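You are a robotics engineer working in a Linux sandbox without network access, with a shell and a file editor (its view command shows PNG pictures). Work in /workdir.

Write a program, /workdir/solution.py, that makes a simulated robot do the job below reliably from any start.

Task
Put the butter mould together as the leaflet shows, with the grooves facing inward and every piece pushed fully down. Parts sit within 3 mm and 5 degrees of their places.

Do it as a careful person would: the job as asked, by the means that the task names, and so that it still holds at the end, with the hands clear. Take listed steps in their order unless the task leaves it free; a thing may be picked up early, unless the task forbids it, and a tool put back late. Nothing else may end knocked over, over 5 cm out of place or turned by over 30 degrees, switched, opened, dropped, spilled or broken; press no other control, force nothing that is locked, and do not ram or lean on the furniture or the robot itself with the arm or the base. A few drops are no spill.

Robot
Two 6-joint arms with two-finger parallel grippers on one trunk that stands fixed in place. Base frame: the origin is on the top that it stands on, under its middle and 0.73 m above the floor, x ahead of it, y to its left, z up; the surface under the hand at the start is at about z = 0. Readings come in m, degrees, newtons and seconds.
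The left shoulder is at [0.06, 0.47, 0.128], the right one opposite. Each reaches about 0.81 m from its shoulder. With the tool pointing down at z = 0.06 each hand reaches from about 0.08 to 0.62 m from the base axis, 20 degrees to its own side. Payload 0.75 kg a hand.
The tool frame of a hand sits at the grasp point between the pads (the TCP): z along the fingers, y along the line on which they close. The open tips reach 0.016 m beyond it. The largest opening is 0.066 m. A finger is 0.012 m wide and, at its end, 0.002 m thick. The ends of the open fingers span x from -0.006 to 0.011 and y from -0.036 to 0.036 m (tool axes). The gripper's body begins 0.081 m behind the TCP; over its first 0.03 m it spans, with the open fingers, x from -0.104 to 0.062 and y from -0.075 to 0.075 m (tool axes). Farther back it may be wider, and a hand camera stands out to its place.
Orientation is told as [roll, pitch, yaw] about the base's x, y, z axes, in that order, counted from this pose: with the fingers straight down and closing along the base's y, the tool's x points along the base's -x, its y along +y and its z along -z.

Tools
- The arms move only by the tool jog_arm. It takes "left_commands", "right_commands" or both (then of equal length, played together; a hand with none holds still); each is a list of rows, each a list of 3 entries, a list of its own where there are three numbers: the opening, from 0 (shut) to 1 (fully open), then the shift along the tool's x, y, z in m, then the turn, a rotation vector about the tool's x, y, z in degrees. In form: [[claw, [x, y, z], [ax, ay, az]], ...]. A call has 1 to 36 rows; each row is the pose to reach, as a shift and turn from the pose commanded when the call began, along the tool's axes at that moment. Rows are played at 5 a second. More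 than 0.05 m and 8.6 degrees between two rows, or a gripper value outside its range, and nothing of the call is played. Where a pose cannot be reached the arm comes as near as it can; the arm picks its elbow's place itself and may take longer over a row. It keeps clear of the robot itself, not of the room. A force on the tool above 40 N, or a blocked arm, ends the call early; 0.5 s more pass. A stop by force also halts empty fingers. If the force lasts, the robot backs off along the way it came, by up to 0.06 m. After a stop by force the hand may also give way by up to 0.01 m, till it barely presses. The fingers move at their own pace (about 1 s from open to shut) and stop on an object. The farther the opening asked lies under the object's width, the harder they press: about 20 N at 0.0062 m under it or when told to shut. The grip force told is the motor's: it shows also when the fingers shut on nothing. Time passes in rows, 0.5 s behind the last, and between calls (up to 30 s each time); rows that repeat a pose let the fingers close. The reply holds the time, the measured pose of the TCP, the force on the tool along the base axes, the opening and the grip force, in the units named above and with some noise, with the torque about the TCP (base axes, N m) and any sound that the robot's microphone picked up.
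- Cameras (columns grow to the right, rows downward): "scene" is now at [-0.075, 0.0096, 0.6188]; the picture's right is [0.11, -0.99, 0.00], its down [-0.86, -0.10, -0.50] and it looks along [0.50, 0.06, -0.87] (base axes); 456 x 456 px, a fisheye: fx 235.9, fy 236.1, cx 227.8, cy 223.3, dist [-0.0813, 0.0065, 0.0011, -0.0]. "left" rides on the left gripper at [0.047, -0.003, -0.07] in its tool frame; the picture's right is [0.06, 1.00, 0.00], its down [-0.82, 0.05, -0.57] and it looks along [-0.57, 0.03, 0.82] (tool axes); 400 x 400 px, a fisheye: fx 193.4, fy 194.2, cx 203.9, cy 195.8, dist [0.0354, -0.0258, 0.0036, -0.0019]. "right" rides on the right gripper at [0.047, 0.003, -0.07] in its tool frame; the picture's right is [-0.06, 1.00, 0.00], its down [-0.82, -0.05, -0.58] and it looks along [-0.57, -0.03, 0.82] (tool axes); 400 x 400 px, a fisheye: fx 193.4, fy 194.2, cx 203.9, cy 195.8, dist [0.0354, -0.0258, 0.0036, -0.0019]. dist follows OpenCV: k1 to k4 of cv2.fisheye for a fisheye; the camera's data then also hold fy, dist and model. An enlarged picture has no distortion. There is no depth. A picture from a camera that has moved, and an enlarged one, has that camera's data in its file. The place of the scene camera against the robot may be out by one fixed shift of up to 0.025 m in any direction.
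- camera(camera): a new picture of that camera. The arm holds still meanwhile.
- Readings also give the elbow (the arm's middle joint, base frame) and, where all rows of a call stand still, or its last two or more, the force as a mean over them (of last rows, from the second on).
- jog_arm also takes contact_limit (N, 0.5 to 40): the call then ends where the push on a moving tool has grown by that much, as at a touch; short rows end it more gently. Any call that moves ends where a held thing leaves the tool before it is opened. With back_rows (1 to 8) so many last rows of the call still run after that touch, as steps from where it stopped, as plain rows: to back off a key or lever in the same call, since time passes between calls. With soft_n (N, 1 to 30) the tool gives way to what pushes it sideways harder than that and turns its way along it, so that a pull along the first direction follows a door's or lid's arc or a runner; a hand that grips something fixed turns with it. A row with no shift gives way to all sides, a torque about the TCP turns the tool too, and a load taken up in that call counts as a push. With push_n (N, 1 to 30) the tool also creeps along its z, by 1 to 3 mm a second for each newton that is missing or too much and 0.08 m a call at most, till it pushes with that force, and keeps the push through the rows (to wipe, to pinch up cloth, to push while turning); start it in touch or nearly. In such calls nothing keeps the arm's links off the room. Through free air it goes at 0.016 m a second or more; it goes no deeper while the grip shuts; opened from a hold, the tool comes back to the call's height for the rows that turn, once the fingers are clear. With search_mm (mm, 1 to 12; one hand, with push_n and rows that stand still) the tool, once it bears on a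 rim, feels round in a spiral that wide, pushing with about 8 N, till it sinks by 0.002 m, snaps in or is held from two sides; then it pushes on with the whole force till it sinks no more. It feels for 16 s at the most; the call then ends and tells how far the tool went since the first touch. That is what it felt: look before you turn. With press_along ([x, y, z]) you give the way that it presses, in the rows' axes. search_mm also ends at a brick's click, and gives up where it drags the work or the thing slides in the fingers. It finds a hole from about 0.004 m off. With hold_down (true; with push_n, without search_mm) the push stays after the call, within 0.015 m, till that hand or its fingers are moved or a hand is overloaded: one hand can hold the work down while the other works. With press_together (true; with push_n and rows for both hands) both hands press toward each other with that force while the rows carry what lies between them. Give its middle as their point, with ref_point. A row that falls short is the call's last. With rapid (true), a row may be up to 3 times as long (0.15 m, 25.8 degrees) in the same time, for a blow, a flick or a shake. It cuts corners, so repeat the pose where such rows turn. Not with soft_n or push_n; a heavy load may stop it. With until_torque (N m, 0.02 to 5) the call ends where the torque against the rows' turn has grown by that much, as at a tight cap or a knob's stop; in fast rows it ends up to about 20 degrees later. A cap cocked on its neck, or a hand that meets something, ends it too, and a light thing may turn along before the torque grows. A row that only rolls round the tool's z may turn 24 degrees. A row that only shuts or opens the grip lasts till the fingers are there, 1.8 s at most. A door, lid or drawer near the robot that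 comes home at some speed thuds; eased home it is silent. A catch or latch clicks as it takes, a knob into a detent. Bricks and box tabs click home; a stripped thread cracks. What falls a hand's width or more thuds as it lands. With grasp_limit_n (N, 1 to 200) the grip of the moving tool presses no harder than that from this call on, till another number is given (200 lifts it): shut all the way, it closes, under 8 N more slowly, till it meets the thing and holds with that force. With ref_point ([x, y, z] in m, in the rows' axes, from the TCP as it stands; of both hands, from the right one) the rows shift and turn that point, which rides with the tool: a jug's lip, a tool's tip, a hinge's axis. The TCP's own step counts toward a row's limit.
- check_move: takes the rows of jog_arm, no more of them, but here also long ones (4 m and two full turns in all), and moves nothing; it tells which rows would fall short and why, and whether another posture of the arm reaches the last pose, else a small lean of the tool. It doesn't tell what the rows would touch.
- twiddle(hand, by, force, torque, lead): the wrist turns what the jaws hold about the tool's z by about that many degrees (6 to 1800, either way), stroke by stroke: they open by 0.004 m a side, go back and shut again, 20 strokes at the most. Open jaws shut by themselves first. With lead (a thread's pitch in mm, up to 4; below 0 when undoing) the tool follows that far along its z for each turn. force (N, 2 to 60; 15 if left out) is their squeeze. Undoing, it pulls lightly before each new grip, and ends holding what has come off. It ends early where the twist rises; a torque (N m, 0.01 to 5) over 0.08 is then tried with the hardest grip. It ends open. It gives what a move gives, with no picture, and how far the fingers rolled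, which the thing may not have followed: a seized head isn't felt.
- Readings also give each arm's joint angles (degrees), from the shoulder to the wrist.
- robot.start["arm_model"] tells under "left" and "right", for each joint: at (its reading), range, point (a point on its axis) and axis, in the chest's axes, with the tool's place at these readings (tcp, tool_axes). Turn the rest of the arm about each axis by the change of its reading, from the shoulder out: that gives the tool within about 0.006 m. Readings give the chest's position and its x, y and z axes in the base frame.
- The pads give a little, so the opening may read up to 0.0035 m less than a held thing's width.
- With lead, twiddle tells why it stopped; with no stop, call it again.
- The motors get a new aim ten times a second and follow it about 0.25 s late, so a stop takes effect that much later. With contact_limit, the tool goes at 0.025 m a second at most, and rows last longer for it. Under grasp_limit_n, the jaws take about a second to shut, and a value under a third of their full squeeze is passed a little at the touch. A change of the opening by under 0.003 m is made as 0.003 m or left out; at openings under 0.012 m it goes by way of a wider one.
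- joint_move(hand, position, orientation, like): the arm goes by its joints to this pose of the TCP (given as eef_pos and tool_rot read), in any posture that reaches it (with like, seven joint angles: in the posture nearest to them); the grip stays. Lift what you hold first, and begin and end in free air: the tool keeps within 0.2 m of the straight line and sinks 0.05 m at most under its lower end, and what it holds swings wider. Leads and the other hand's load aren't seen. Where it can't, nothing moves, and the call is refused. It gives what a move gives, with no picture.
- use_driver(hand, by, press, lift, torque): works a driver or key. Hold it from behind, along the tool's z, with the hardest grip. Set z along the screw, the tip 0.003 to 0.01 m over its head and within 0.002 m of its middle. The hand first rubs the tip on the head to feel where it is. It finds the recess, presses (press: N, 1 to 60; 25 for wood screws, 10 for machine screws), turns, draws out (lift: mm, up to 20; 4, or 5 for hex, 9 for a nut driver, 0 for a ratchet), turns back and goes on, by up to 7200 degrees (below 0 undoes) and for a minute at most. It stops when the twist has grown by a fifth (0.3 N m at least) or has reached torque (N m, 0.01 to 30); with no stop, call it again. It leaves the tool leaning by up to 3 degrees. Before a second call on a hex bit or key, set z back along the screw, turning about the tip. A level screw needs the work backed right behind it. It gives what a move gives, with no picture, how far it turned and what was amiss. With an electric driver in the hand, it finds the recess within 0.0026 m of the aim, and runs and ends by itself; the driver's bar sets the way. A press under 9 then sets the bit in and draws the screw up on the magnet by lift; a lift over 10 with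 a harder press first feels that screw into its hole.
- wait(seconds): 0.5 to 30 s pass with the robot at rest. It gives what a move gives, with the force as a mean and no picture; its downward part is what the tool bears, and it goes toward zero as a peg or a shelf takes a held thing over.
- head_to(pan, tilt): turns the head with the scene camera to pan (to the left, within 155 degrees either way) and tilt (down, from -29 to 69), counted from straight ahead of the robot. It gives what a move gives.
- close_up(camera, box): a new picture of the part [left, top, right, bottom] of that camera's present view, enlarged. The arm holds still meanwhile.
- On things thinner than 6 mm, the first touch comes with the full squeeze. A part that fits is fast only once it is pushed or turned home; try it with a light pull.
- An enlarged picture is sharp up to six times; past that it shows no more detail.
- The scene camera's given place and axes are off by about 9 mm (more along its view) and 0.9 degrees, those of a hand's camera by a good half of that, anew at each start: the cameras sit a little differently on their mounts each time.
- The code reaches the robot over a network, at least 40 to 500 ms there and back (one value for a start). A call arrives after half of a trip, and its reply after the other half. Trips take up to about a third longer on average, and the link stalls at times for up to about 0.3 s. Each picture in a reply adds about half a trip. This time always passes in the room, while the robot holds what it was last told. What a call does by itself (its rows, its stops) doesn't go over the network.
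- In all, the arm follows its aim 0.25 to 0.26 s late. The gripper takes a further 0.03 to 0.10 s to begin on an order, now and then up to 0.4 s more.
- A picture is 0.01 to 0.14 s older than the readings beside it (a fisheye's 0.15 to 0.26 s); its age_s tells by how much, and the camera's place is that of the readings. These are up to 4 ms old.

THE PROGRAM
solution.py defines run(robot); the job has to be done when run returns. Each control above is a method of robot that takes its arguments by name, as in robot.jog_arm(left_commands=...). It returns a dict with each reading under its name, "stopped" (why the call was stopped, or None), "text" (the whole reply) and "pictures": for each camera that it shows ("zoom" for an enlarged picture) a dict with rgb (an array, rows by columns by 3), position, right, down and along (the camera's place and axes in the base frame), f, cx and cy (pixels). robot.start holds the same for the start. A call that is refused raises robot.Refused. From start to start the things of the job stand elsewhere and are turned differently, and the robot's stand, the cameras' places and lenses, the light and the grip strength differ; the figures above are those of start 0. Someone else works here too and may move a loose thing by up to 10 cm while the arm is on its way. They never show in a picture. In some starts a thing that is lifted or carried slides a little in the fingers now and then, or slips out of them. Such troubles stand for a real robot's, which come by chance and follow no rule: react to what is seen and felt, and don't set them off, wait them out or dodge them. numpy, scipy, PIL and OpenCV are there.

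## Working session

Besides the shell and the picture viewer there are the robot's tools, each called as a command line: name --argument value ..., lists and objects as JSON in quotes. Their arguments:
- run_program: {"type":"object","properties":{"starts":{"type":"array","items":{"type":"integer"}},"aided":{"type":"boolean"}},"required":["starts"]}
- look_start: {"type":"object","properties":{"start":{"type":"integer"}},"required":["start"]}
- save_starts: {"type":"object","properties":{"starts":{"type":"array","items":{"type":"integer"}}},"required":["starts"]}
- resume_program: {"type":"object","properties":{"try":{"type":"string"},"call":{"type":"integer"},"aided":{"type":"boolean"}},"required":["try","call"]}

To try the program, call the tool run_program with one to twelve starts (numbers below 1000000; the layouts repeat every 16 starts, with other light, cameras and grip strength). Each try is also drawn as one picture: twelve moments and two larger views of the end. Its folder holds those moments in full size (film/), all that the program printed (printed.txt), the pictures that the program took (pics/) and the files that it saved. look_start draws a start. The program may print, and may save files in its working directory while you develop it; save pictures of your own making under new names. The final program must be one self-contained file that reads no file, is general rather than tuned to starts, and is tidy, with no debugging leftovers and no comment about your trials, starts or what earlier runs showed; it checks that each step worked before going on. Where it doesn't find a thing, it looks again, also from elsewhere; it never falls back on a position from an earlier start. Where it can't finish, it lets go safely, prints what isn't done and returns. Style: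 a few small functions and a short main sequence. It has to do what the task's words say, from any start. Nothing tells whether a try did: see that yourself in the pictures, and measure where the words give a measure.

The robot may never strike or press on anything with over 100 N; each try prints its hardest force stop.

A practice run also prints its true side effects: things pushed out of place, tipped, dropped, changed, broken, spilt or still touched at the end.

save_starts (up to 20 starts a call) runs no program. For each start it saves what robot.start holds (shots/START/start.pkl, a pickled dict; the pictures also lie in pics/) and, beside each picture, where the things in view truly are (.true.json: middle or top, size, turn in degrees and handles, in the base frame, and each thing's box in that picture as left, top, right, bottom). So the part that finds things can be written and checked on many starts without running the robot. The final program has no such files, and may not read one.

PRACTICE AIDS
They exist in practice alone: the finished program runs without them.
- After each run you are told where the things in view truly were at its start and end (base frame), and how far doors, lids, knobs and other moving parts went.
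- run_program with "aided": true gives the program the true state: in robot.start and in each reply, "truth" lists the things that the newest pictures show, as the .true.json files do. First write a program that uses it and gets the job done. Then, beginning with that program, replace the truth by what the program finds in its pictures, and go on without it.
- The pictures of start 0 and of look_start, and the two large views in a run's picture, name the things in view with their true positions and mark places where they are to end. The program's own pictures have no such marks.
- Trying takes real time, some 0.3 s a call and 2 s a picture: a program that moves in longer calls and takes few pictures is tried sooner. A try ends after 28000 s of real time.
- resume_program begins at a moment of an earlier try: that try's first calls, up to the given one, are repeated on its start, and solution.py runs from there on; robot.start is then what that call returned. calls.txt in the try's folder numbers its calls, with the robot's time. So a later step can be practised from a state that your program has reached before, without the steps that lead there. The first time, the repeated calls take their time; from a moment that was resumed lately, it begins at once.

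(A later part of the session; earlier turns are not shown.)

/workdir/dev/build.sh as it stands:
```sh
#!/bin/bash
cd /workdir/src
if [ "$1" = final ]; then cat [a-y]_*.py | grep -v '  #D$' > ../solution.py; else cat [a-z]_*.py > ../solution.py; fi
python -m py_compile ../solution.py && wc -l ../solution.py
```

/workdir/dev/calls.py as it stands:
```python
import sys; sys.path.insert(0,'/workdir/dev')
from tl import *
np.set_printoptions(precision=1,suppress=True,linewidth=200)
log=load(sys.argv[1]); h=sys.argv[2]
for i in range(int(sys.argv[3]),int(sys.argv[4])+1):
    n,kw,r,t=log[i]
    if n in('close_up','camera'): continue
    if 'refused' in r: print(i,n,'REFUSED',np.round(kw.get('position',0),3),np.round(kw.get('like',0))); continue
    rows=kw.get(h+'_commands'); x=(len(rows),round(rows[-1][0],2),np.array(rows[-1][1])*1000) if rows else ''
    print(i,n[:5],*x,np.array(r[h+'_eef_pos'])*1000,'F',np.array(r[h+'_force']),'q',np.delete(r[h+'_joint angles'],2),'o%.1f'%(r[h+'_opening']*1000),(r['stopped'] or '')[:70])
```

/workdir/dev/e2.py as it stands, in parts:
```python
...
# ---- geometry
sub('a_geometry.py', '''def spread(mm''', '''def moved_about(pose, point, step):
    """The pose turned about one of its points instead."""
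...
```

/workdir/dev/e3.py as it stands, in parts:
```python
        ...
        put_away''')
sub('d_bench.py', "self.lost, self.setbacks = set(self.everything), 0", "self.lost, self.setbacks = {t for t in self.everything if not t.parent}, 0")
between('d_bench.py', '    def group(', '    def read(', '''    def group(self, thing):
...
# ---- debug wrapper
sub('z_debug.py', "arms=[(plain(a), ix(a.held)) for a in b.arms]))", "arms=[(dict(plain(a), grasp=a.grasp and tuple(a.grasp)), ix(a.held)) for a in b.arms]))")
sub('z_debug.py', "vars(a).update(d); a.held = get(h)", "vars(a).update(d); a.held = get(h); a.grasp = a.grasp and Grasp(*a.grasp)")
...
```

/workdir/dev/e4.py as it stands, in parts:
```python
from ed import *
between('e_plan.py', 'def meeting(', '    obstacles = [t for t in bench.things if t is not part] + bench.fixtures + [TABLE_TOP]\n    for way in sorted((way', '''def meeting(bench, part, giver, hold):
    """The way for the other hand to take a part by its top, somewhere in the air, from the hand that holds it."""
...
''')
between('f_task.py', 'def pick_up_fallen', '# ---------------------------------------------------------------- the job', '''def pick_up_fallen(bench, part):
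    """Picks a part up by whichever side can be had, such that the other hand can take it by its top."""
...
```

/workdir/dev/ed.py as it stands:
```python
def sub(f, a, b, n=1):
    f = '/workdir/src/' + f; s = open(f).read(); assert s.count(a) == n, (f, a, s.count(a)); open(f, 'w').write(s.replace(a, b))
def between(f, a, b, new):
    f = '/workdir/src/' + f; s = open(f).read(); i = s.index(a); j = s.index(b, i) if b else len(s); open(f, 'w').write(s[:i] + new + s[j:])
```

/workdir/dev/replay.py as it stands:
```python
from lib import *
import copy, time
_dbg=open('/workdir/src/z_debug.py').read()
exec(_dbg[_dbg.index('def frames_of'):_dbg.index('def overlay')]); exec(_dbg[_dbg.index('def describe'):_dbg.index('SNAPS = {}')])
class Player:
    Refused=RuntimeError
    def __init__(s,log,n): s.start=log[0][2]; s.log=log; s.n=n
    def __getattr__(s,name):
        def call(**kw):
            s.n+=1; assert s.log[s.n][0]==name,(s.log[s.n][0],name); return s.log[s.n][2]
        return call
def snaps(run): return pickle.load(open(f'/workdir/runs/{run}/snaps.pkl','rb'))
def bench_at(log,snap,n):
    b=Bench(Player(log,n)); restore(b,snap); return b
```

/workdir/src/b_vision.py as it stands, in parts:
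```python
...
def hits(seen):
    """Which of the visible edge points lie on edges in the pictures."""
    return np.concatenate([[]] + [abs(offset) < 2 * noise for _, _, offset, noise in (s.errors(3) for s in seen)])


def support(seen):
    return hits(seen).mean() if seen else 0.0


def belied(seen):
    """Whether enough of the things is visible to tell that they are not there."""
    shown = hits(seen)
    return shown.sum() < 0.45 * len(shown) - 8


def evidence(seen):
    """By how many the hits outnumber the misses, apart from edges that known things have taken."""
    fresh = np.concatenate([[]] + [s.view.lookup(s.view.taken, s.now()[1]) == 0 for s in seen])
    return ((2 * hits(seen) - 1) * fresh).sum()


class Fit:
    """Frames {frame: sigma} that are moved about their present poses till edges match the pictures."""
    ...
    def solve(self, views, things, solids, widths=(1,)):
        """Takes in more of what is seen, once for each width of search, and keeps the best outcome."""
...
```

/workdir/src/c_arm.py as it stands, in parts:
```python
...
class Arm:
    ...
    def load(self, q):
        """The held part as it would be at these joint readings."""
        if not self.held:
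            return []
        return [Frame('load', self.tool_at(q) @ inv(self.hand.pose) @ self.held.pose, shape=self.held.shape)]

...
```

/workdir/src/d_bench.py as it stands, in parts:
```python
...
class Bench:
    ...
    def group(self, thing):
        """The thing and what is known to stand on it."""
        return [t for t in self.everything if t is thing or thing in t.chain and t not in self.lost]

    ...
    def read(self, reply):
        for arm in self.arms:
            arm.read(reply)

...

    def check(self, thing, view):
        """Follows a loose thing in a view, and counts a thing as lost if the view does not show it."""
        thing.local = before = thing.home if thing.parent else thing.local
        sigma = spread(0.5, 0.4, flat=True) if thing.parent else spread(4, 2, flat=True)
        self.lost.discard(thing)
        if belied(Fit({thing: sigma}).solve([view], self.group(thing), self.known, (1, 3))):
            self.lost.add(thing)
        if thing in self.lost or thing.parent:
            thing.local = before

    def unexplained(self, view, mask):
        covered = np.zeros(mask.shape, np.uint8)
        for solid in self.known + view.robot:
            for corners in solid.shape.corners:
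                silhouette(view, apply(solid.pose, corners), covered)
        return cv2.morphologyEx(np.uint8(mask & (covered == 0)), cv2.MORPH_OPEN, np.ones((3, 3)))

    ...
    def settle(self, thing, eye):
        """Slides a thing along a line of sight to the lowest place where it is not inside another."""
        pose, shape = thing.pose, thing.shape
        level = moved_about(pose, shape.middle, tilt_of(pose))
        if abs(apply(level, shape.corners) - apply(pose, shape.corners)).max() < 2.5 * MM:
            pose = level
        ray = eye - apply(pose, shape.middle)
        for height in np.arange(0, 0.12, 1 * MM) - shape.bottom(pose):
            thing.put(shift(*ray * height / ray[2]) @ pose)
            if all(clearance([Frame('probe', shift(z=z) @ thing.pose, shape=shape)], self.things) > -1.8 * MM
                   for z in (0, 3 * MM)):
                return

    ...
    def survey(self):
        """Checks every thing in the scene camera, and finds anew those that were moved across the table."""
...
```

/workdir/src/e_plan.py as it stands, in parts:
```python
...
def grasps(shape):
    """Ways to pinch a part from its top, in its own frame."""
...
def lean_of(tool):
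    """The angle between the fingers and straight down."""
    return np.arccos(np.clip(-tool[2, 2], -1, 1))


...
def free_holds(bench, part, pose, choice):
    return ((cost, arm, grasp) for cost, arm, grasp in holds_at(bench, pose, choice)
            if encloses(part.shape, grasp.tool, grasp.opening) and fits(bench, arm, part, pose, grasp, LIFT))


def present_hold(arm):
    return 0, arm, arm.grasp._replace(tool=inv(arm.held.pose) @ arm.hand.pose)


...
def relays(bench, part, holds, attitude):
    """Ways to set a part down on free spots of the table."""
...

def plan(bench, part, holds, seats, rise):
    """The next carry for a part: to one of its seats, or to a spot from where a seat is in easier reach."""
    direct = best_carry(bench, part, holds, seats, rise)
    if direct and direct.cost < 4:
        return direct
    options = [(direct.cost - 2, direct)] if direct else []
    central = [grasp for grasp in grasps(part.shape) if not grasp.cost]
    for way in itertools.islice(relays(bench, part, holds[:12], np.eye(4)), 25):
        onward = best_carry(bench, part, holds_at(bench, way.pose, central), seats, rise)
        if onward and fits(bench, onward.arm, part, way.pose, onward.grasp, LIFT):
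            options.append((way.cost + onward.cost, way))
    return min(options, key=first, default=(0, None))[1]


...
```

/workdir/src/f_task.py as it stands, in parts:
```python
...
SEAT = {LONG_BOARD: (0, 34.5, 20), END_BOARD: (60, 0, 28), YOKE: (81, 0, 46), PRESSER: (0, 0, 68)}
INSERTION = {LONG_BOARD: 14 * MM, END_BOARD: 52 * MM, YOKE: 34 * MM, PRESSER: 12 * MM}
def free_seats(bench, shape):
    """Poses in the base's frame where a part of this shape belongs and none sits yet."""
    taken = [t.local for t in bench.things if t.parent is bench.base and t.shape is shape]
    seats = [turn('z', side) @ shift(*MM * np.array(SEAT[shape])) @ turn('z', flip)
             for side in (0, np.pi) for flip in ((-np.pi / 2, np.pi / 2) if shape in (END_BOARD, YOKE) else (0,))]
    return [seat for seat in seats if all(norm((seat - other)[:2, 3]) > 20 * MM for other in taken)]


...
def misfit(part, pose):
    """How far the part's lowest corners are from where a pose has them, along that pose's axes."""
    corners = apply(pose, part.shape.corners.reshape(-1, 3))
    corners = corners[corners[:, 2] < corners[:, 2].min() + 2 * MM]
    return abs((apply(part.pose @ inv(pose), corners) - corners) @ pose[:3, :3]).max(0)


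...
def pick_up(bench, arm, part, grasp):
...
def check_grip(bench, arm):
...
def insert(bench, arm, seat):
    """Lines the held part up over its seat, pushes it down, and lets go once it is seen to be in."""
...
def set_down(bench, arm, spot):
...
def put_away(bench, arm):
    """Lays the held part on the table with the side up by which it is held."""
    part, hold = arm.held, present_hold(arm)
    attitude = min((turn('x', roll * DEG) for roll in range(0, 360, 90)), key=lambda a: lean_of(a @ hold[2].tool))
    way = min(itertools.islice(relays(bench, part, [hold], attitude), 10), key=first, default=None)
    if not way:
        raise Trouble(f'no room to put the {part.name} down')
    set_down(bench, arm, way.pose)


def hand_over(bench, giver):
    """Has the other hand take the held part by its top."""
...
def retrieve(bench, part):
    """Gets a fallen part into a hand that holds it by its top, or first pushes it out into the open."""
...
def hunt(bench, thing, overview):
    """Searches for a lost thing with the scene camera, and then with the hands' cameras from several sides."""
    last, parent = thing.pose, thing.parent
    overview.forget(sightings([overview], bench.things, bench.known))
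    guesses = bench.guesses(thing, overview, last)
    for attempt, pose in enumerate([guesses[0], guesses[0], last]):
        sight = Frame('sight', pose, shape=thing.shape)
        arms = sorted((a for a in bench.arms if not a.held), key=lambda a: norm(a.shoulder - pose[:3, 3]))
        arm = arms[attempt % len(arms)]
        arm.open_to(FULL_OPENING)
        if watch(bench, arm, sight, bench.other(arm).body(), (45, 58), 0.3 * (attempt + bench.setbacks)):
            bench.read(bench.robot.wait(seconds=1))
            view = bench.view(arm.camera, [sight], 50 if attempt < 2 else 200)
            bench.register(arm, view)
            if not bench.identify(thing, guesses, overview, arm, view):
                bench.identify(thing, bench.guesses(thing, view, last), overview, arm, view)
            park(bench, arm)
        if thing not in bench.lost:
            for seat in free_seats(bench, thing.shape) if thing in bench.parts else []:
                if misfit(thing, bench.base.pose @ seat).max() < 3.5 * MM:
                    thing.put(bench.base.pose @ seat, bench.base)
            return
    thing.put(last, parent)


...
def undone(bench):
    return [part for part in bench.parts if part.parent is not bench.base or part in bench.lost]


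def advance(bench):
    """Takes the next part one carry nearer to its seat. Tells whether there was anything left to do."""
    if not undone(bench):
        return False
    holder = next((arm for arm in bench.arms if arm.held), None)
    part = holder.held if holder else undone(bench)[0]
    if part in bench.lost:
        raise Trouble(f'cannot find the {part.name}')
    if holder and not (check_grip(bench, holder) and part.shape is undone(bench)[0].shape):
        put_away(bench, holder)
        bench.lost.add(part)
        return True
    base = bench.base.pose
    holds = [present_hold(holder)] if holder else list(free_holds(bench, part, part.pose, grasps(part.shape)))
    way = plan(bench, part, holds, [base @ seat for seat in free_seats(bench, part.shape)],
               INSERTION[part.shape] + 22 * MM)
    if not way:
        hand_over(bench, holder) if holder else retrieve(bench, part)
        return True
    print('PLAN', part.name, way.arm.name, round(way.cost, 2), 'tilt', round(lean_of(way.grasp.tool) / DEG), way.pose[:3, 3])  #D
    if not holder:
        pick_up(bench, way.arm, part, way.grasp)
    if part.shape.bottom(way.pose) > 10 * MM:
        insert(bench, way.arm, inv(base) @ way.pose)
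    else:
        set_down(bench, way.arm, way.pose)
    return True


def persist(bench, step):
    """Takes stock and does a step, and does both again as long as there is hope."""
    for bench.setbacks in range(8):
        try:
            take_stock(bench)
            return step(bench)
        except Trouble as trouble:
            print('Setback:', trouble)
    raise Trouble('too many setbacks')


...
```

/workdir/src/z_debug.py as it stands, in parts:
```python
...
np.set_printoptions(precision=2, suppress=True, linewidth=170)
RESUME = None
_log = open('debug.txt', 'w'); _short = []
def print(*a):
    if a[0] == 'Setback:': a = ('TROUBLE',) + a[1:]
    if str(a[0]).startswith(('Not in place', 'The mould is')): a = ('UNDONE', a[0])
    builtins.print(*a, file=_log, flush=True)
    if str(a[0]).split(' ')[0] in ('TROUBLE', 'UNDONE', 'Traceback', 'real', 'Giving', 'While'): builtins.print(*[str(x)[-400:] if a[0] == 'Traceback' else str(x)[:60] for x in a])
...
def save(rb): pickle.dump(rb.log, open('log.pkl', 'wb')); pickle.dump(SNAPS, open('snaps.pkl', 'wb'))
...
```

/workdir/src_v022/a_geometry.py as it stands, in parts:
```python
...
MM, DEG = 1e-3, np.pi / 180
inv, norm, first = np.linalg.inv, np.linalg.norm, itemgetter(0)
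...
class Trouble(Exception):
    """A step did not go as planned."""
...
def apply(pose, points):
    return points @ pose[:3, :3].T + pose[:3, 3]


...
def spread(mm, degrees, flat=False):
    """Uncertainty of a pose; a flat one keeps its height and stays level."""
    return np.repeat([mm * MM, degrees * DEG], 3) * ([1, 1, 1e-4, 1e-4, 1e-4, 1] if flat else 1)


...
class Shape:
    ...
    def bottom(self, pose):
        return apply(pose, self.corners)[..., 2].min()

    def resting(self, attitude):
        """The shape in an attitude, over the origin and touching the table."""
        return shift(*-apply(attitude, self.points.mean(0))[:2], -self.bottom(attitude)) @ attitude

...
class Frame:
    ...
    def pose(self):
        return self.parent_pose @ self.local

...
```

View /workdir/runs/028_start39/look_390.jpg

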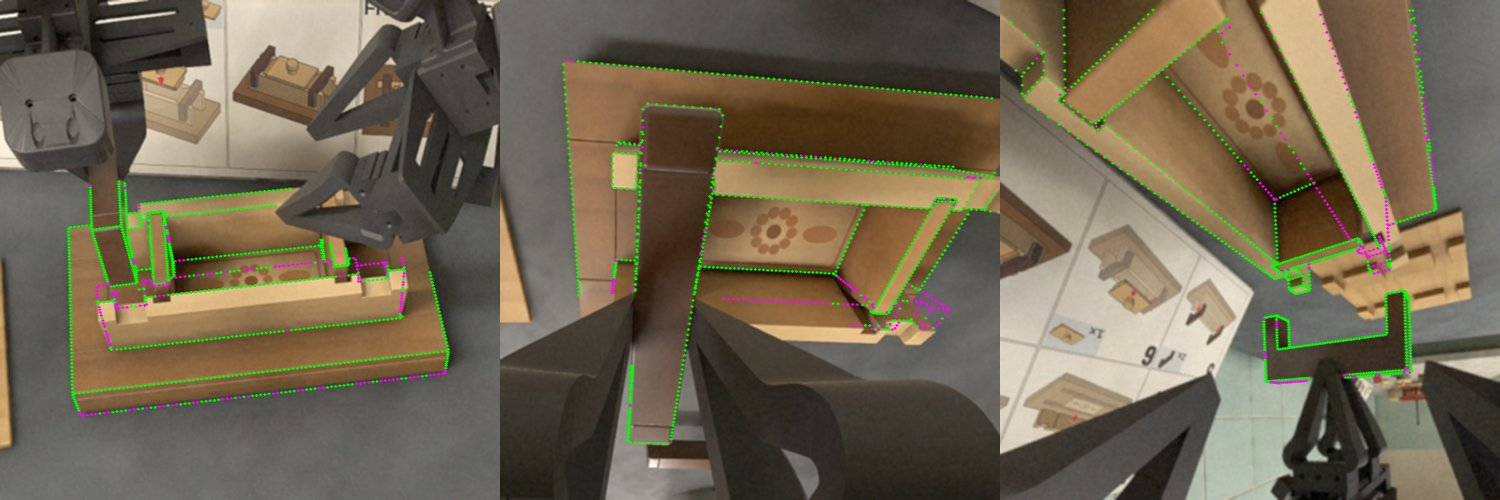

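```bash
cd /workdir/runs/028_start39 && awk '/look 294/{f=1} /look 328/{exit} f' debug.txt | cut -c1-150; python3 -c "
from PIL import Image
import numpy as np
Image.fromarray(np.vstack([np.array(Image.open('look_%d.jpg'%n)) for n in (312,322,328)])).save('/tmp/a.png')"; cd /workdir; python3 dev/calls.py 028_start39 left 305 329
```

```text
    look 294: scene b 383/0.87 e 95/0.87 l 85/0.94 l 192/0.94 | left b 258/0.92 e 60/1.00 l 260/0.94 l 38/0.97 e 105/0.96 | right b 547/0.83 l 277/0.9
  hover [ 5.3   0.75 22.34 -0.48 -0.97 -0.28] goal [ 0.26  0.15  0.   -0.    0.   -0.1 ]
   arrive 0 [ 4.67  4.87 -3.43  0.69 -0.03  0.65] 9.91
   arrive 1 [ 0.89  1.19 -2.91  0.16  0.08 -0.39] 2.46
   arrive 2 [-0.72 -0.2  -3.33  0.19  0.11 -0.01] 1.47
   arrive 3 [-3.14 -1.59 -3.21  0.35  0.32 -0.37] 6.53
   arrive 4 [-2.5  -1.75  3.25 -0.11  0.16 -0.38] 5.26
   arrive 5 [-1.3  -1.13 -0.69  0.17  0.19 -0.35] 2.93
   arrive 6 [ 0.4   0.39 -3.11  0.09  0.09  0.06] 1.27
    look 312: scene b 368/0.86 e 60/0.98 l 34/0.97 l 159/0.96 | left b 242/0.93 e 63/0.59 l 268/0.92 l 69/0.91 e 103/0.88 | right b 481/0.81 l 238/0.9
  hover [ 0.13  0.29 -2.79 -0.09 -0.08 -0.02] goal [ 0.21  0.23  0.   -0.    0.   -0.  ]
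  down [-2.66 -0.68 39.19 -0.19  0.04 -0.06] -0.7
  down [-4.13 -0.25 28.67 -0.27 -0.03  0.16] -1.5
  down [-3.76 -0.23 20.09 -0.46 -0.12  0.32] -1.2
  down [-3.01 -0.36 11.   -0.55 -0.32  0.4 ] 1.3
  down [-2.23 -0.32  5.32 -0.65 -0.62  0.35] 6.3
  down [-2.01 -0.81  4.96 -0.94 -0.92  0.29] 10.9
    look 322: scene b 208/0.87 l 95/0.47 | left b 178/0.86 l 202/0.61 l 27/0.48 e 99/0.92 | right b 298/0.73 e 40/0.88 l 264/0.52 l 110/0.31 e 73/0.74
  seat [ 3.25  1.16  4.39  0.97 -1.21  0.24]
305 joint [415.3  24.9 143.6] F [-7.4 10.4 -3.8] q [  58.7   44.6   39.8  -21.2   91.4 -115.2] o8.8 
306 joint [411.6  20.8 132. ] F [  7.7 -11.9   4.1] q [  59.1   44.5   42.1  -21.    89.3 -114.6] o8.8 
307 joint [417.2  27.  143.9] F [-8.1 11.1 -2.5] q [  58.4   44.4   40.1  -21.1   91.3 -115.2] o8.8 
308 joint [412.2  20.7 138.4] F [ 4.4 -7.9  2. ] q [  59.1   44.3   41.3  -20.8   89.7 -114.8] o8.8 
309 joint [417.9  26.9 144.8] F [-7.6 12.9 -3.6] q [  58.4   44.6   39.5  -21.2   91.6 -115.3] o8.8 
310 joint [413.4  21.3 134.5] F [ 6.2 -9.5  1.6] q [  58.9   44.5   41.5  -20.9   89.5 -114.8] o8.8 
311 joint [418.3  26.9 143.1] F [-6.8 10.8 -3.1] q [  58.4   44.7   39.7  -21.4   91.4 -115.1] o8.8 
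312 joint [415.1  22.8 132.1] F [  8.1 -13.3   3.1] q [  58.7   44.3   42.5  -21.1   88.7 -114.4] o8.8 
313 wait [414.9  22.6 132.1] F [  8.4 -12.9   2.6] q [  58.8   44.3   42.6  -21.    88.6 -114.4] o8.8 
317 jog_a 4 0.0 [-4.5  0.5 11.1] [412.5  21.2 118.1] F [  9.4 -14.4   1.9] q [  59.    44.    45.7  -20.9   86.  -113.3] o8.8 
318 jog_a 4 0.0 [-4.5  0.5 11.1] [411.   21.3 107.6] F [  8.1 -13.4   1.1] q [  59.1   43.7   48.3  -21.    83.7 -112.3] o8.8 
319 jog_a 4 0.0 [-4.4  0.5 11.1] [411.3  21.4  99. ] F [ 5.6 -9.6  1.4] q [  59.1   43.6   50.1  -21.1   82.  -111.6] o8.8 
320 jog_a 4 0.0 [-6.8  0.2 18.4] [411.9  21.3  89.9] F [ 3.6 -4.1  3.9] q [  59.1   43.7   51.7  -21.4   80.2 -110.9] o8.8 
321 jog_a 4 0.0 [-4.2  0.5 10.4] [412.4  21.4  84.2] F [ 1.8 -3.   8.9] q [  59.1   43.7   52.8  -21.7   78.9 -110.5] o8.8 
322 jog_a 2 0.0 [-1.5  0.2  3.7] [412.4  21.1  83.8] F [ 3.  -6.  13.5] q [  59.2   43.4   53.5  -21.9   78.2 -110.2] o8.8 
323 wait [412.4  20.9  83.7] F [ 2.1 -3.9 11.3] q [  59.2   43.4   53.5  -21.9   78.1 -110.1] o8.8 
327 joint [412.4  21.   83.5] F [-1.3  0.2 -0.6] q [  59.2   43.3   53.7  -22.    77.9 -110.1] o8.8 
328 jog_a 7 0.0 [ 22.4  -0.6 -53.6] [412.9  18.9 142.1] F [-4.7  7.4 -3.8] q [  59.2   43.7   41.8  -21.3   88.8 -114.4] o8.8 
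329 wait [412.9  18.8 142.6] F [-3.8  7.1 -3.4] q [  59.2   43.7   41.7  -21.3   88.9 -114.4] o8.8 
```

View /tmp/a.png

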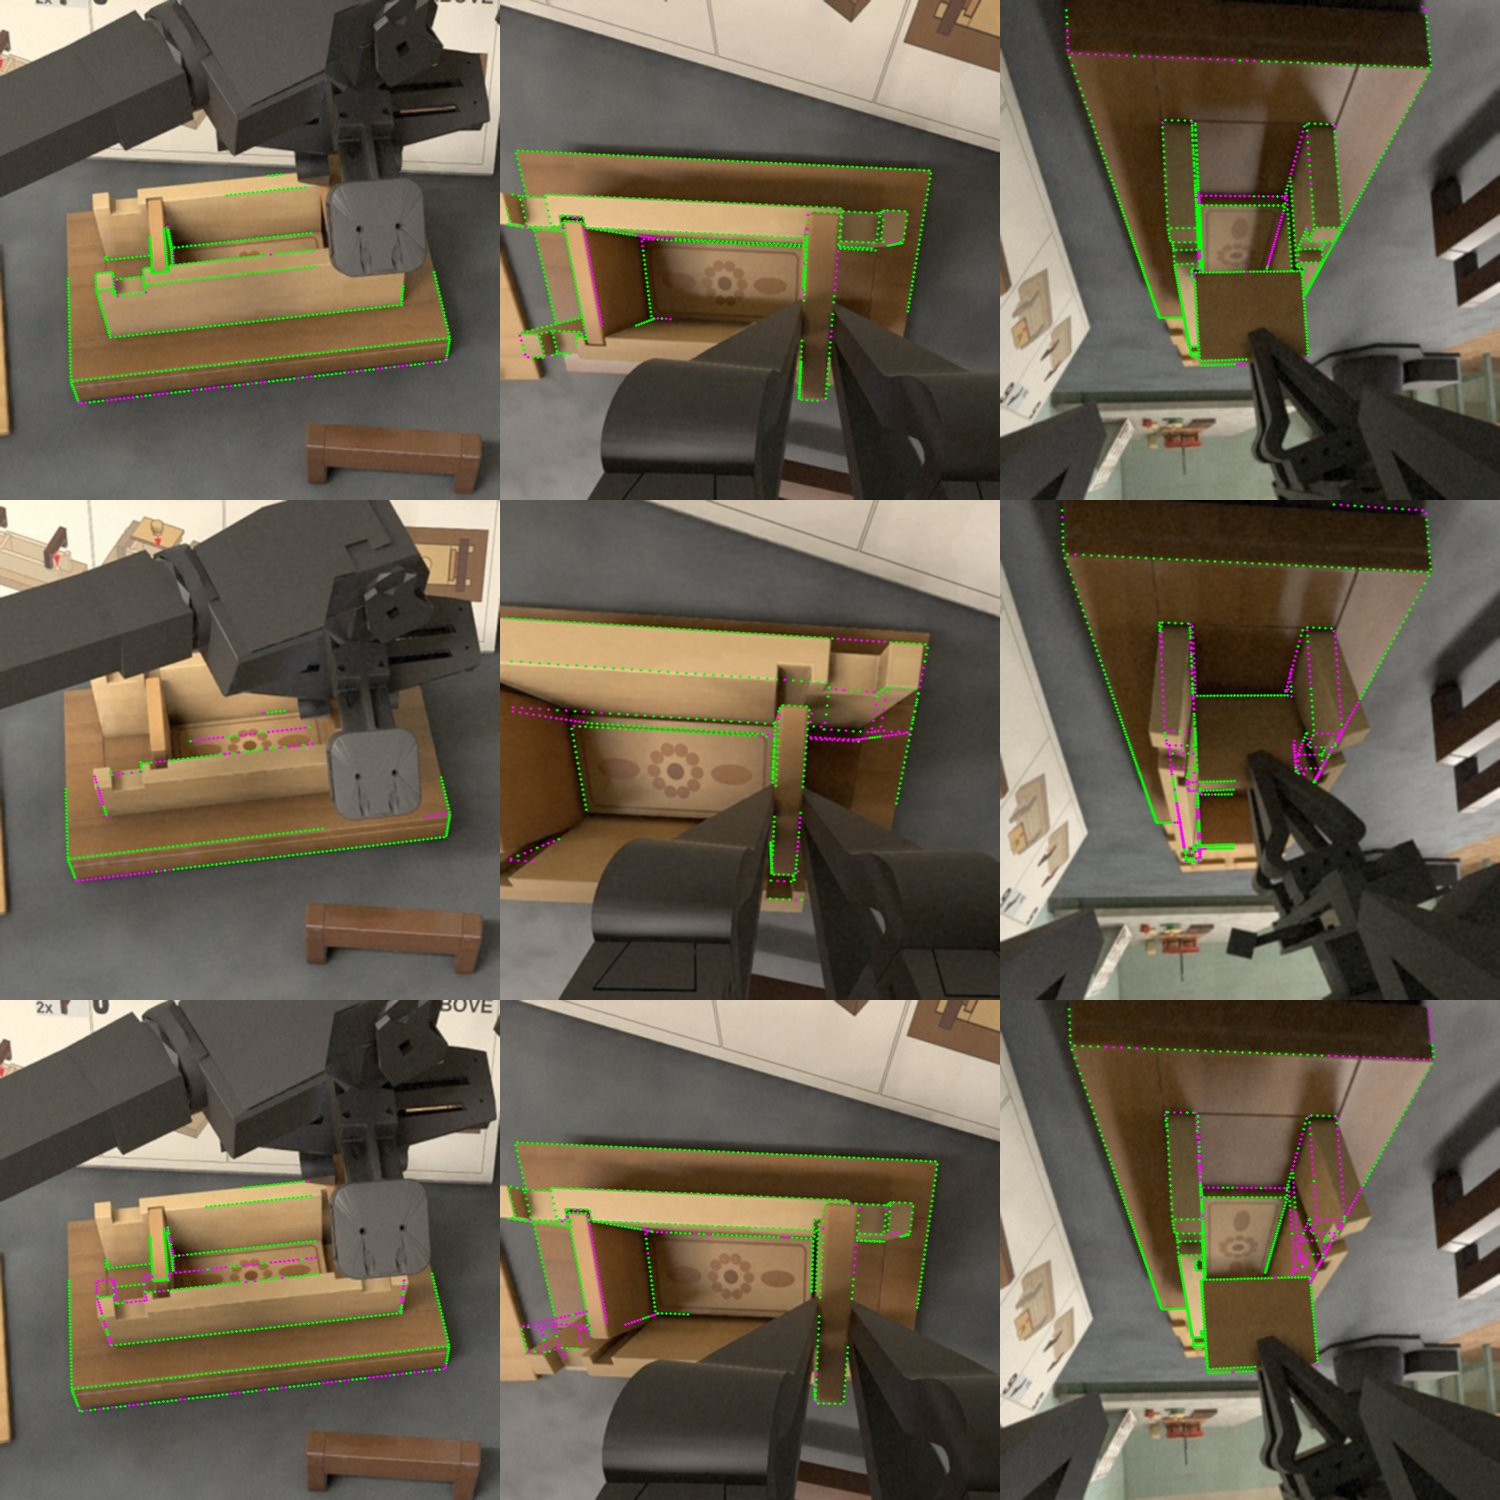

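```bash
cd /workdir && cat > /tmp/st.py <<'E'
import glob,re,numpy as np
rows={k:[] for k in 'pyel'}
for d in sorted(glob.glob('/workdir/runs/02[0-9]_start*')):
    try: L=open(d+'/debug.txt').read().split('\n')
    except: continue
    for l in L:
        if l.strip().startswith('survey'):
            it=re.findall(r' ([a-z]) (\d+)/([\d.]+)',l)
            for k,n,s in it[1:]:
                if k in rows: rows[k].append((float(s),int(n),d.split('/')[-1],l.split()[1]))
for k,r in rows.items():
    r.sort(); print(k,len(r),np.percentile([x[0] for x in r],[0.5,1,2,5,10,50]))
    seen=set(); print('   ',[x for x in r if x[2] not in seen and not seen.add(x[2])][:12])
# first step down deviation
dev={}
for d in sorted(glob.glob('/workdir/runs/02[0-9]_start*')):
    try: L=open(d+'/debug.txt').read().split('\n')
    except: continue
    name=None; prev=''
    for l in L:
        t=l.strip()
        if t.startswith('PLAN'): name=t.split()[1]
        if t.startswith('down') and not prev.startswith('down'): cur=[]; dev.setdefault(name,[]).append(cur)
        if t.startswith('down'): cur.append([float(x) for x in re.findall(r'-?\d+\.\d*',t)])
        prev=t
for k,v in dev.items():
    v=[c for c in v if len(c)>=3]
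    if v: print(k,len(v),'first', np.percentile([max(abs(c[0][0]),abs(c[0][1])) for c in v],[50,75,90,95,99]).round(1),'second',np.percentile([max(abs(c[1][0]),abs(c[1][1])) for c in v],[50,75,90,95,99]).round(1))
E
python3 /tmp/st.py
```

```text
p 431 [0.516 0.563 0.69  0.78  0.8   0.92 ]
    [(0.41, 275, '028_start35', '554:'), (0.47, 302, '022_start25', '560:'), (0.51, 276, '022_start19', '585:'), (0.55, 276, '021_start18', '735:'), (0.56, 276, '027_start28', '623:'), (0.57, 276, '027_start27', '553:'), (0.61, 303, '020_start21', '537:'), (0.65, 276, '027_start26', '480:'), (0.69, 314, '027_start29', '154:'), (0.73, 254, '028_start30', '589:'), (0.75, 276, '020_start19', '462:'), (0.78, 220, '028_start32', '642:')]
y 876 [0.45375 0.515   0.58    0.66    0.74    0.9    ]
    [(0.44, 226, '028_start32', '538:'), (0.45, 255, '020_start20', '520:'), (0.46, 254, '022_start19', '425:'), (0.54, 272, '028_start30', '589:'), (0.55, 264, '027_start28', '472:'), (0.55, 267, '022_start23', '747:'), (0.55, 272, '020_start24', '472:'), (0.56, 255, '028_start35', '440:'), (0.56, 256, '022_start20', '579:'), (0.6, 189, '020_start21', '537:'), (0.6, 272, '022_start17', '531:'), (0.61, 262, '027_start27', '399:')]
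e 896 [0.41475 0.5095  0.539   0.5875  0.68    0.88   ]
    [(0.24, 79, '028_start38', '318:'), (0.31, 45, '021_start18', '735:'), (0.41, 106, '021_start16', '327:'), (0.42, 93, '022_start17', '559:'), (0.42, 117, '028_start36', '407:'), (0.5, 119, '021_start22', '822:'), (0.54, 95, '028_start35', '378:'), (0.55, 118, '022_start20', '339:'), (0.56, 118, '020_start20', '405:'), (0.58, 76, '022_start16', '692:'), (0.58, 79, '028_start37', '420:'), (0.58, 117, '028_start30', '430:')]
l 890 [0.49 0.52 0.55 0.7  0.77 0.9 ]
    [(0.43, 247, '028_start36', '339:'), (0.48, 241, '022_start17', '559:'), (0.49, 246, '028_start39', '359:'), (0.52, 386, '021_start16', '327:'), (0.53, 216, '020_start20', '405:'), (0.55, 255, '022_start23', '747:'), (0.57, 265, '020_start19', '152:'), (0.59, 128, '027_start27', '553:'), (0.62, 112, '028_start32', '642:'), (0.62, 247, '022_start20', '256:'), (0.65, 138, '027_start26', '480:'), (0.69, 133, '020_start24', '530:')]
long 16 first [0.7 0.8 1.  1.1 1.3] second [0.8 1.2 1.8 2.  2.3]
end 59 first [0.6 0.9 1.2 1.3 2.1] second [0.8 1.1 1.3 1.6 2.7]
yoke 64 first [0.8 1.  1.5 1.7 2.3] second [1.1 1.5 2.1 2.7 3.6]
presser 2 first [1.1 1.2 1.3 1.3 1.4] second [1.1 1.2 1.2 1.3 1.3]
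```

```bash
cd /workdir && cat > /tmp/crop.py <<'E'
import sys,numpy as np
from PIL import Image
ims=[]
for a in sys.argv[1:]:
    r,n=a.split(':'); im=Image.open(f'/workdir/runs/{r}/survey_{int(n):03d}.jpg'); w,h=im.size
    ims.append(np.array(im.crop((w//2-260,90,w//2+260,430)).resize((780,510),Image.BICUBIC)))
while len(ims)%2: ims.append(ims[0]*0)
Image.fromarray(np.vstack([np.hstack(ims[i:i+2]) for i in range(0,len(ims),2)])).save('/tmp/a.png')
E
python3 /tmp/crop.py 028_start36:339 022_start17:559 021_start16:327 020_start20:405 028_start39:359 028_start35:554
```

```text
(no output)
```

View /tmp/a.png

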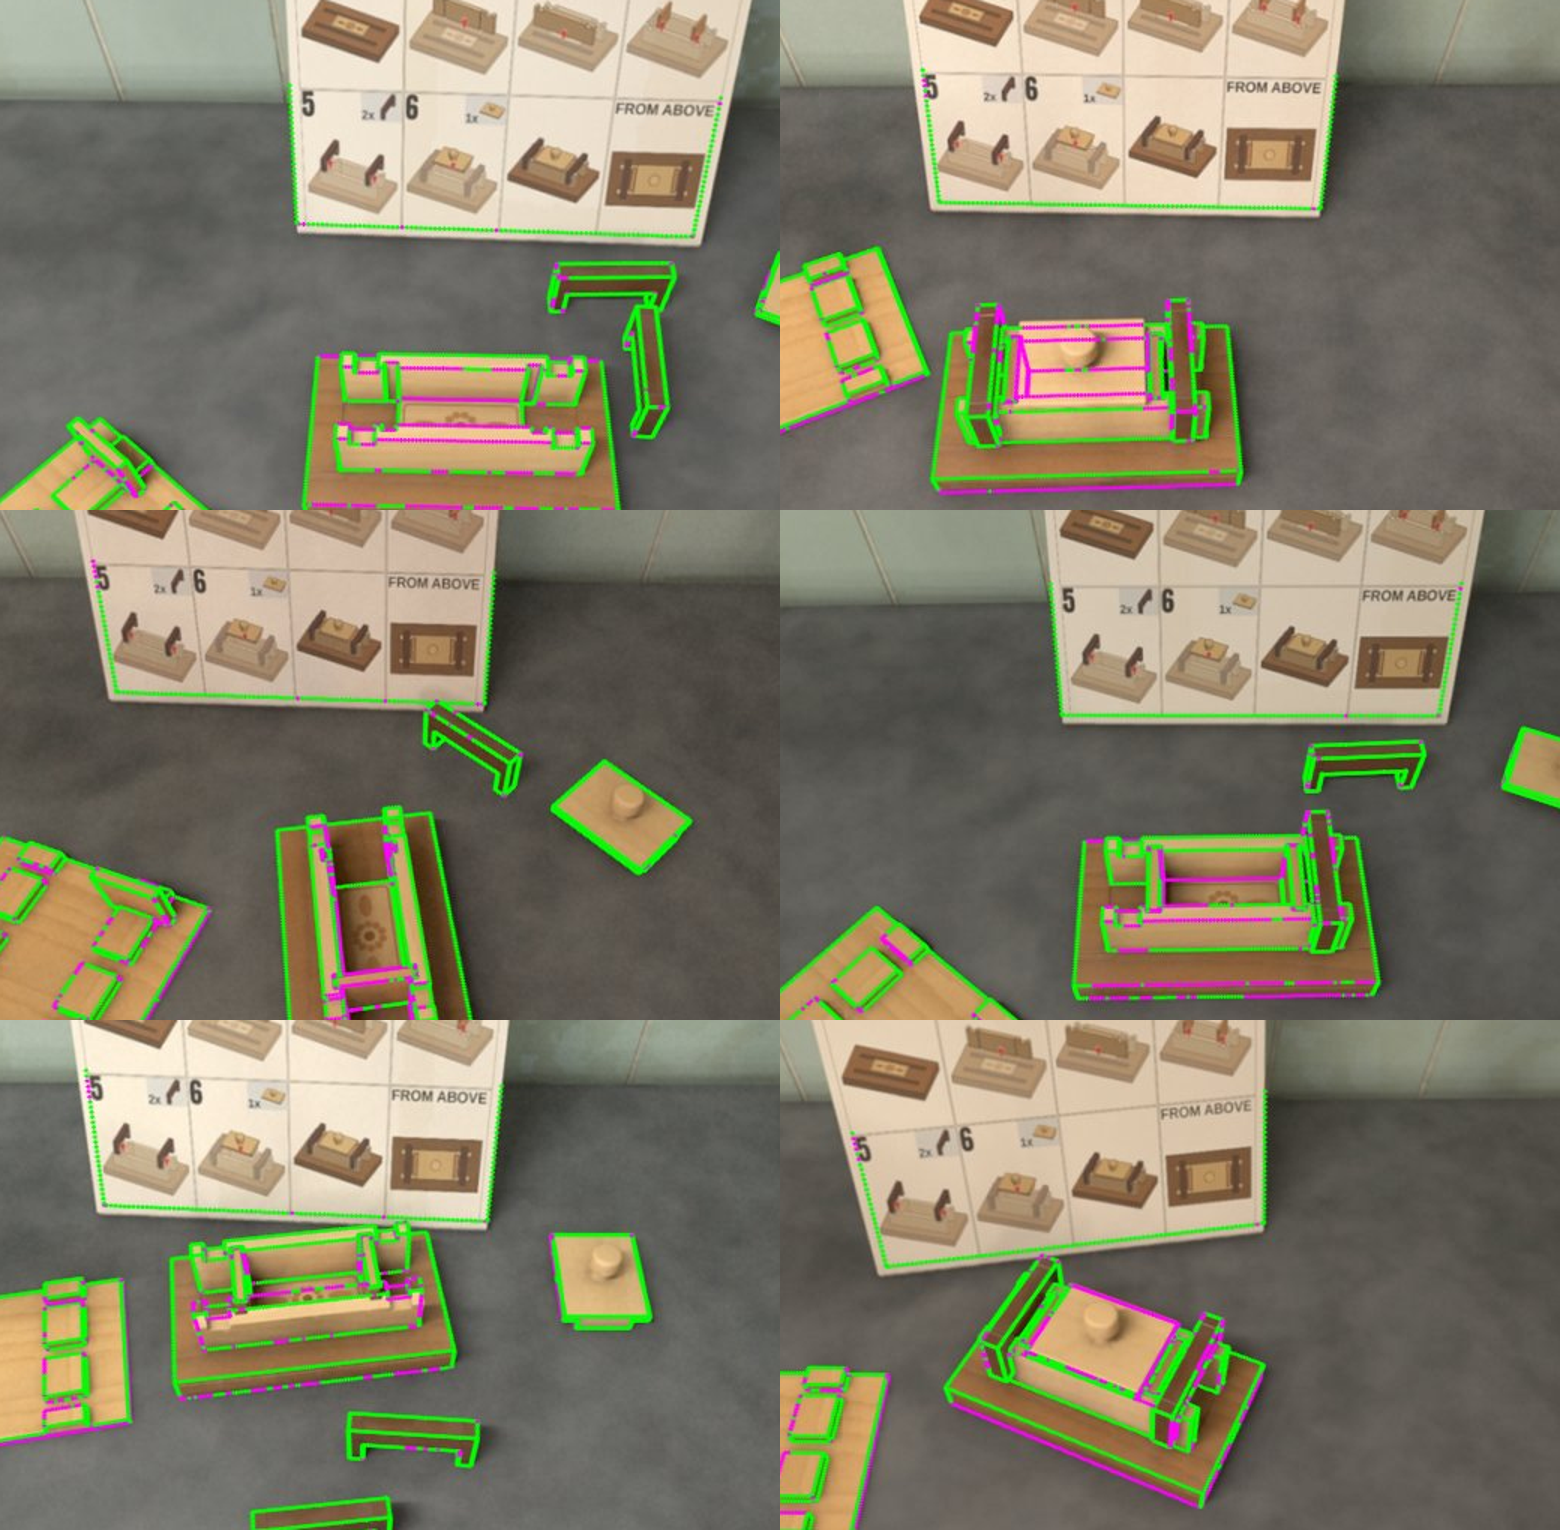

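```bash
cd /workdir/dev && cat > x2.py <<'E'
from replay import *
import sys,re,glob
runs=[d for r in sys.argv[2:] for d in sorted(glob.glob('/workdir/runs/%s_start*'%r))]
for d in runs[int(sys.argv[1])::2]:
    run=d.split('/')[-1]; log=pickle.load(open(d+'/log.pkl','rb')); S=snaps(run); last=None
    for (k,n),s in S.items():
        if k!='survey': continue
        b=bench_at(log,s,n); seated=[t for t in b.parts if t.parent is b.base]
        if not seated or (len(seated)==last and run!='028_start39'): continue
        last=len(seated); b.setbacks=0
        v=b.survey()
        for t in seated:
            t.local=t.home
            a=Fit({t:spread(.5,.4,flat=True)}).solve([v],[t],b.known,(1,3)); sa=support(a); na=len(hits(a)); ea=evidence(a); t.local=t.home
            c=Fit({t:spread(.7,2.5)}).solve([v],[t],b.known,(0.3,1,3)); sc=support(c); ec=evidence(c)
            off=abs(apply(t.local,t.shape.corners)-apply(t.home,t.shape.corners)).max()/MM; t.local=t.home
            print(run,n,t.name[0],na,'%.2f %.2f %.1f %d'%(sa,sc,off,ec-ea),flush=True)
E
export OMP_NUM_THREADS=1; time (python3 x2.py 0 027 028 > /tmp/x0.txt 2>&1 &  python3 x2.py 1 027 028 > /tmp/x1.txt 2>&1; wait); cat /tmp/x0.txt /tmp/x1.txt > /tmp/x.txt; wc -l /tmp/x.txt; sort -k5,5n /tmp/x.txt | head -25; echo; sort -k7,7nr /tmp/x.txt | head -20
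```

```text
360 /tmp/x.txt
028_start39 783 l 246 0.45 0.96 14.1 251
028_start39 441 l 245 0.47 0.96 13.8 244
028_start39 505 l 246 0.47 0.94 13.7 240
028_start39 859 l 244 0.48 0.97 14.3 240
028_start39 532 l 244 0.49 0.97 14.0 236
028_start39 609 l 245 0.49 0.96 13.9 232
028_start39 880 l 244 0.49 0.96 14.6 237
028_start39 359 l 246 0.50 0.98 13.7 238
028_start39 483 l 246 0.50 0.97 13.9 230
028_start39 589 l 244 0.50 0.96 13.9 229
028_start39 762 l 246 0.50 0.96 14.2 232
028_start39 741 l 245 0.51 0.96 14.1 225
028_start39 804 l 244 0.51 0.97 14.1 226
028_start39 838 l 246 0.51 0.98 14.4 232
028_start36 652 e 118 0.69 0.94 2.0 55
028_start37 654 e 123 0.69 0.94 1.4 50
028_start39 804 e 108 0.69 0.94 1.2 48
028_start38 477 e 123 0.71 0.96 2.5 64
028_start32 105 l 413 0.73 0.95 2.8 177
028_start39 762 e 108 0.74 0.95 2.0 40
027_start28 623 y 263 0.75 0.84 2.1 42
027_start28 623 y 264 0.75 0.93 2.6 66
028_start32 205 l 413 0.75 0.94 2.5 163
028_start32 205 l 414 0.75 0.81 0.9 43
028_start36 468 e 115 0.75 0.91 1.9 38

028_start39 880 l 244 0.49 0.96 14.6 237
028_start39 838 l 246 0.51 0.98 14.4 232
028_start39 859 l 244 0.48 0.97 14.3 240
028_start39 762 l 246 0.50 0.96 14.2 232
028_start39 741 l 245 0.51 0.96 14.1 225
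028_start39 783 l 246 0.45 0.96 14.1 251
028_start39 804 l 244 0.51 0.97 14.1 226
028_start39 532 l 244 0.49 0.97 14.0 236
028_start39 483 l 246 0.50 0.97 13.9 230
028_start39 589 l 244 0.50 0.96 13.9 229
028_start39 609 l 245 0.49 0.96 13.9 232
028_start39 441 l 245 0.47 0.96 13.8 244
028_start39 359 l 246 0.50 0.98 13.7 238
028_start39 505 l 246 0.47 0.94 13.7 240
028_start37 100 l 261 0.97 0.97 3.2 66
028_start32 268 l 383 0.77 0.93 3.1 129
028_start32 331 l 347 0.80 0.93 2.9 92
028_start32 410 l 289 0.79 0.93 2.9 84
028_start35 554 e 78 0.92 0.95 2.9 5
028_start32 105 l 413 0.73 0.95 2.8 177
real	1m29.105s
user	2m46.247s
sys	0m6.758s
```

```bash
cd /workdir && cp -r src src_v028 && python3 - <<'E'
import sys; sys.path.insert(0,'/workdir/dev')
from ed import *
sub('a_geometry.py','''    def resting(self, attitude):''','''    def apart(self, a, b):
        """How far the corners at one pose are from those at another."""
        return abs(apply(a, self.corners) - apply(b, self.corners)).max()

    def resting(self, attitude):''')
between('d_bench.py','    def check(self, thing, view):','    def unexplained','''    def check(self, thing, view):
        """Follows a loose thing in a view, and counts a thing as lost if the view does not show it in its place."""
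        thing.local = before = thing.home if thing.parent else thing.local
        sigma = spread(0.7, 2.5) if thing.parent else spread(4, 2, flat=True)
        self.lost.discard(thing)
        seen = Fit({thing: sigma}).solve([view], self.group(thing), self.known, (0.3, 1, 3))
        if belied(seen) or thing.parent and thing.shape.apart(before, thing.local) > 6 * MM:
            self.lost.add(thing)
        if thing in self.lost or thing.parent:
            thing.local = before

''')
sub('d_bench.py','if abs(apply(level, shape.corners) - apply(pose, shape.corners)).max() < 2.5 * MM:','if shape.apart(level, pose) < 2.5 * MM:')
sub('f_task.py','if misfit(thing, bench.base.pose @ seat).max() < 3.5 * MM:','if thing.shape.apart(thing.pose, bench.base.pose @ seat) < 4 * MM:')
sub('e_plan.py','''def plan(bench, part, holds, seats, rise):''','''def spare_spot(bench, part, holds, attitude):
    return min(itertools.islice(relays(bench, part, holds, attitude), 10), key=first, default=None)


def plan(bench, part, holds, seats, rise):''')
sub('f_task.py','way = min(itertools.islice(relays(bench, part, [hold], attitude), 10), key=first, default=None)','way = spare_spot(bench, part, [hold], attitude)')
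between('f_task.py','def advance(bench):','def persist','''def in_the_way(bench):
    """The seated parts that have to come out again because an earlier one has left its seat."""
    rank = list(SEAT).index
    return [t for t in bench.parts if t not in undone(bench) and rank(t.shape) > rank(undone(bench)[0].shape)]


def next_carry(bench, part, holds):
    if part.parent is bench.base:
        return spare_spot(bench, part, holds[:12], np.eye(4))
    seats = [bench.base.pose @ seat for seat in free_seats(bench, part.shape)]
    return plan(bench, part, holds, seats, INSERTION[part.shape] + 22 * MM)


def deliver(bench, way):
    if way.arm.held.shape.bottom(way.pose) > 10 * MM:
        insert(bench, way.arm, inv(bench.base.pose) @ way.pose)
    else:
        set_down(bench, way.arm, way.pose)


def fetch(bench, part):
    way = next_carry(bench, part, list(free_holds(bench, part, part.pose, grasps(part.shape))))
    if not way:
        return retrieve(bench, part)
    print('PLAN', part.name, way.arm.name, round(way.cost, 2), 'tilt', round(lean_of(way.grasp.tool) / DEG), way.pose[:3, 3])  #D
    pick_up(bench, way.arm, part, way.grasp)
    deliver(bench, way)


def carry_on(bench, arm):
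    """Goes on with a part that a hand holds already, or lays it down if it is held badly or not due."""
    part = arm.held
    if not check_grip(bench, arm) or in_the_way(bench) or part.shape is not undone(bench)[0].shape:
        put_away(bench, arm)
        bench.lost.add(part)
    elif way := next_carry(bench, part, [present_hold(arm)]):
        print('PLAN', part.name, way.arm.name, round(way.cost, 2), 'tilt', round(lean_of(way.grasp.tool) / DEG), way.pose[:3, 3])  #D
        deliver(bench, way)
    else:
        hand_over(bench, arm)


def advance(bench):
    """Takes the job one carry further. Tells whether there was anything left to do."""
    if not undone(bench):
        return False
    due, holders = undone(bench)[0], [arm for arm in bench.arms if arm.held]
    if holders:
        carry_on(bench, holders[0])
    elif due in bench.lost:
        raise Trouble(f'cannot find the {due.name}')
    else:
        fetch(bench, [due, *in_the_way(bench)][-1])
    return True


''')
sub('z_debug.py','RESUME = None',"RESUME = ('028_start39', 354, 30)")
E
dev/build.sh; grep -n "^354\|^ *354" runs/028_start39/calls.txt | head -3
```

```text
1773 ../solution.py
354:354 370.7 s close_up
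```

resume_program --try "028_start39" --call 354

```text
start 39: the program ran to its end; ended at 1019 s after 566 calls; force stops 0; side effects: none; picture: runs/029_start39/film.png
truly, at the start (base frame, m): mould base middle [0.414, 0.084, 0.017], turned -82.0 degrees; long mould board middle [0.356, 0.374, 0.036], turned -78.0 degrees; end board middle [0.426, 0.327, 0.032], turned -78.0 degrees; mould yoke middle [0.263, -0.013, 0.026], turned 176.0 degrees; long mould board middle [0.297, 0.362, 0.036], turned -78.0 degrees; end board middle [0.402, 0.445, 0.032], turned -78.0 degrees; mould yoke middle [0.18, 0.062, 0.026], turned -173.0 degrees; butter presser middle [0.458, -0.208, 0.025], turned -180.0 degrees; draining rack middle [0.356, 0.374, 0.008], turned -78.0 degrees; leaflet middle [0.639, 0.104, 0.133], turned -93.0 degrees
truly, at the end (base frame, m): mould base middle [0.414, 0.084, 0.017], turned -82.0 degrees; long mould board middle [0.448, 0.089, 0.05], turned -82.0 degrees; end board middle [0.422, 0.024, 0.054], turned 8.0 degrees; mould yoke middle [0.402, 0.163, 0.071], turned -81.0 degrees; long mould board middle [0.379, 0.078, 0.05], turned 98.0 degrees; end board middle [0.405, 0.143, 0.054], turned 8.0 degrees; mould yoke middle [0.425, 0.004, 0.071], turned 99.0 degrees; butter presser middle [0.414, 0.084, 0.093], turned -82.0 degrees; draining rack middle [0.355, 0.374, 0.008], turned -79.0 degrees
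TROUBLE right arm refused to move: it found no way there; nothing mo
TROUBLE right arm stopped: stopped (right hand): the held thing left
TROUBLE right arm stopped: stopped (right hand): the held thing left
UNDONE []
real 749 s, cpu 191 s, calls 921
```

```bash
cd /workdir && python3 dev/sum.py 029; grep -n -B8 -A3 "refused" runs/029_start39/debug.txt | cut -c1-250
```

```text
029_start39 
   HUNT@354 {369 True [382 70 22] [-15 -0 98] bottom 19.7 scene l 250/0.98 | left l 236/0.95 merit 0.49} |El10(relay) ppLL |El0(relay) pp L4/1.0 L |Ll0 ppLhhsR |El0 ppLhhsR |El20 ppLhhsR |Yl0 ppLhhsR |Yr20 ppL !right arm refused to move: it found no way there; no! L |Yr21 hhsR |Pr30 ppL !right arm stopped: stopped (right hand): the held th! 
   HUNT@812 {824 True [ 458 -218 -1] [-0 0 4] bottom -0.0 scene p 314/0.78 | right p 236/0.97 merit 0.63} |Pr30 pp L23/1.0 !right arm stopped: stopped (right hand): the held th! 
   HUNT@841 {853 True [ 456 -220 -1] [0 0 8] bottom -0.0 scene p 314/0.75 | right p 294/0.96 merit 0.67} |Pr30 ppLhhsR UNDONE []
147-    look 715: scene y 179/0.92 | right y 130/0.88  moved 
148-  pick [  0.34  -0.25 -30.87   0.03   0.32  -0.07]
149-   arrive 0 [ 1.78 -0.35 -0.02 -0.06  0.11 -0.2 ] 1.21
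150-   arrive 1 [ 0.27  0.07 -0.71 -0.05  0.01 -0.03] 0.24
151-    look 722: scene y 141/0.94 | right y 248/0.87  moved right hand 2.7
152-  pick [ 0.04  0.03  0.89  1.44 -0.28  0.73]
153-  closed 0.0169 33.2 [ 0.84  0.39 -0.39  1.32 -0.16  0.3 ]
154-  lifted 0.9583333333333334 [-0.59 -0.03  0.44 -0.18 -1.86 -0.14]
155:TROUBLE right arm refused to move: it found no way there; nothing moved
156-stock 735
157-    survey 737: scene l 142/0.94 b 443/0.86 r 951/0.72 p 319/0.81 y 266/0.80 e 109/0.66 e 109/0.85 l 257/0.87 l 218/0.93 lost [] []
158-  lifted 0.9586776859504132 [-0.2  -0.17  0.24  0.2  -0.81  0.21]
```

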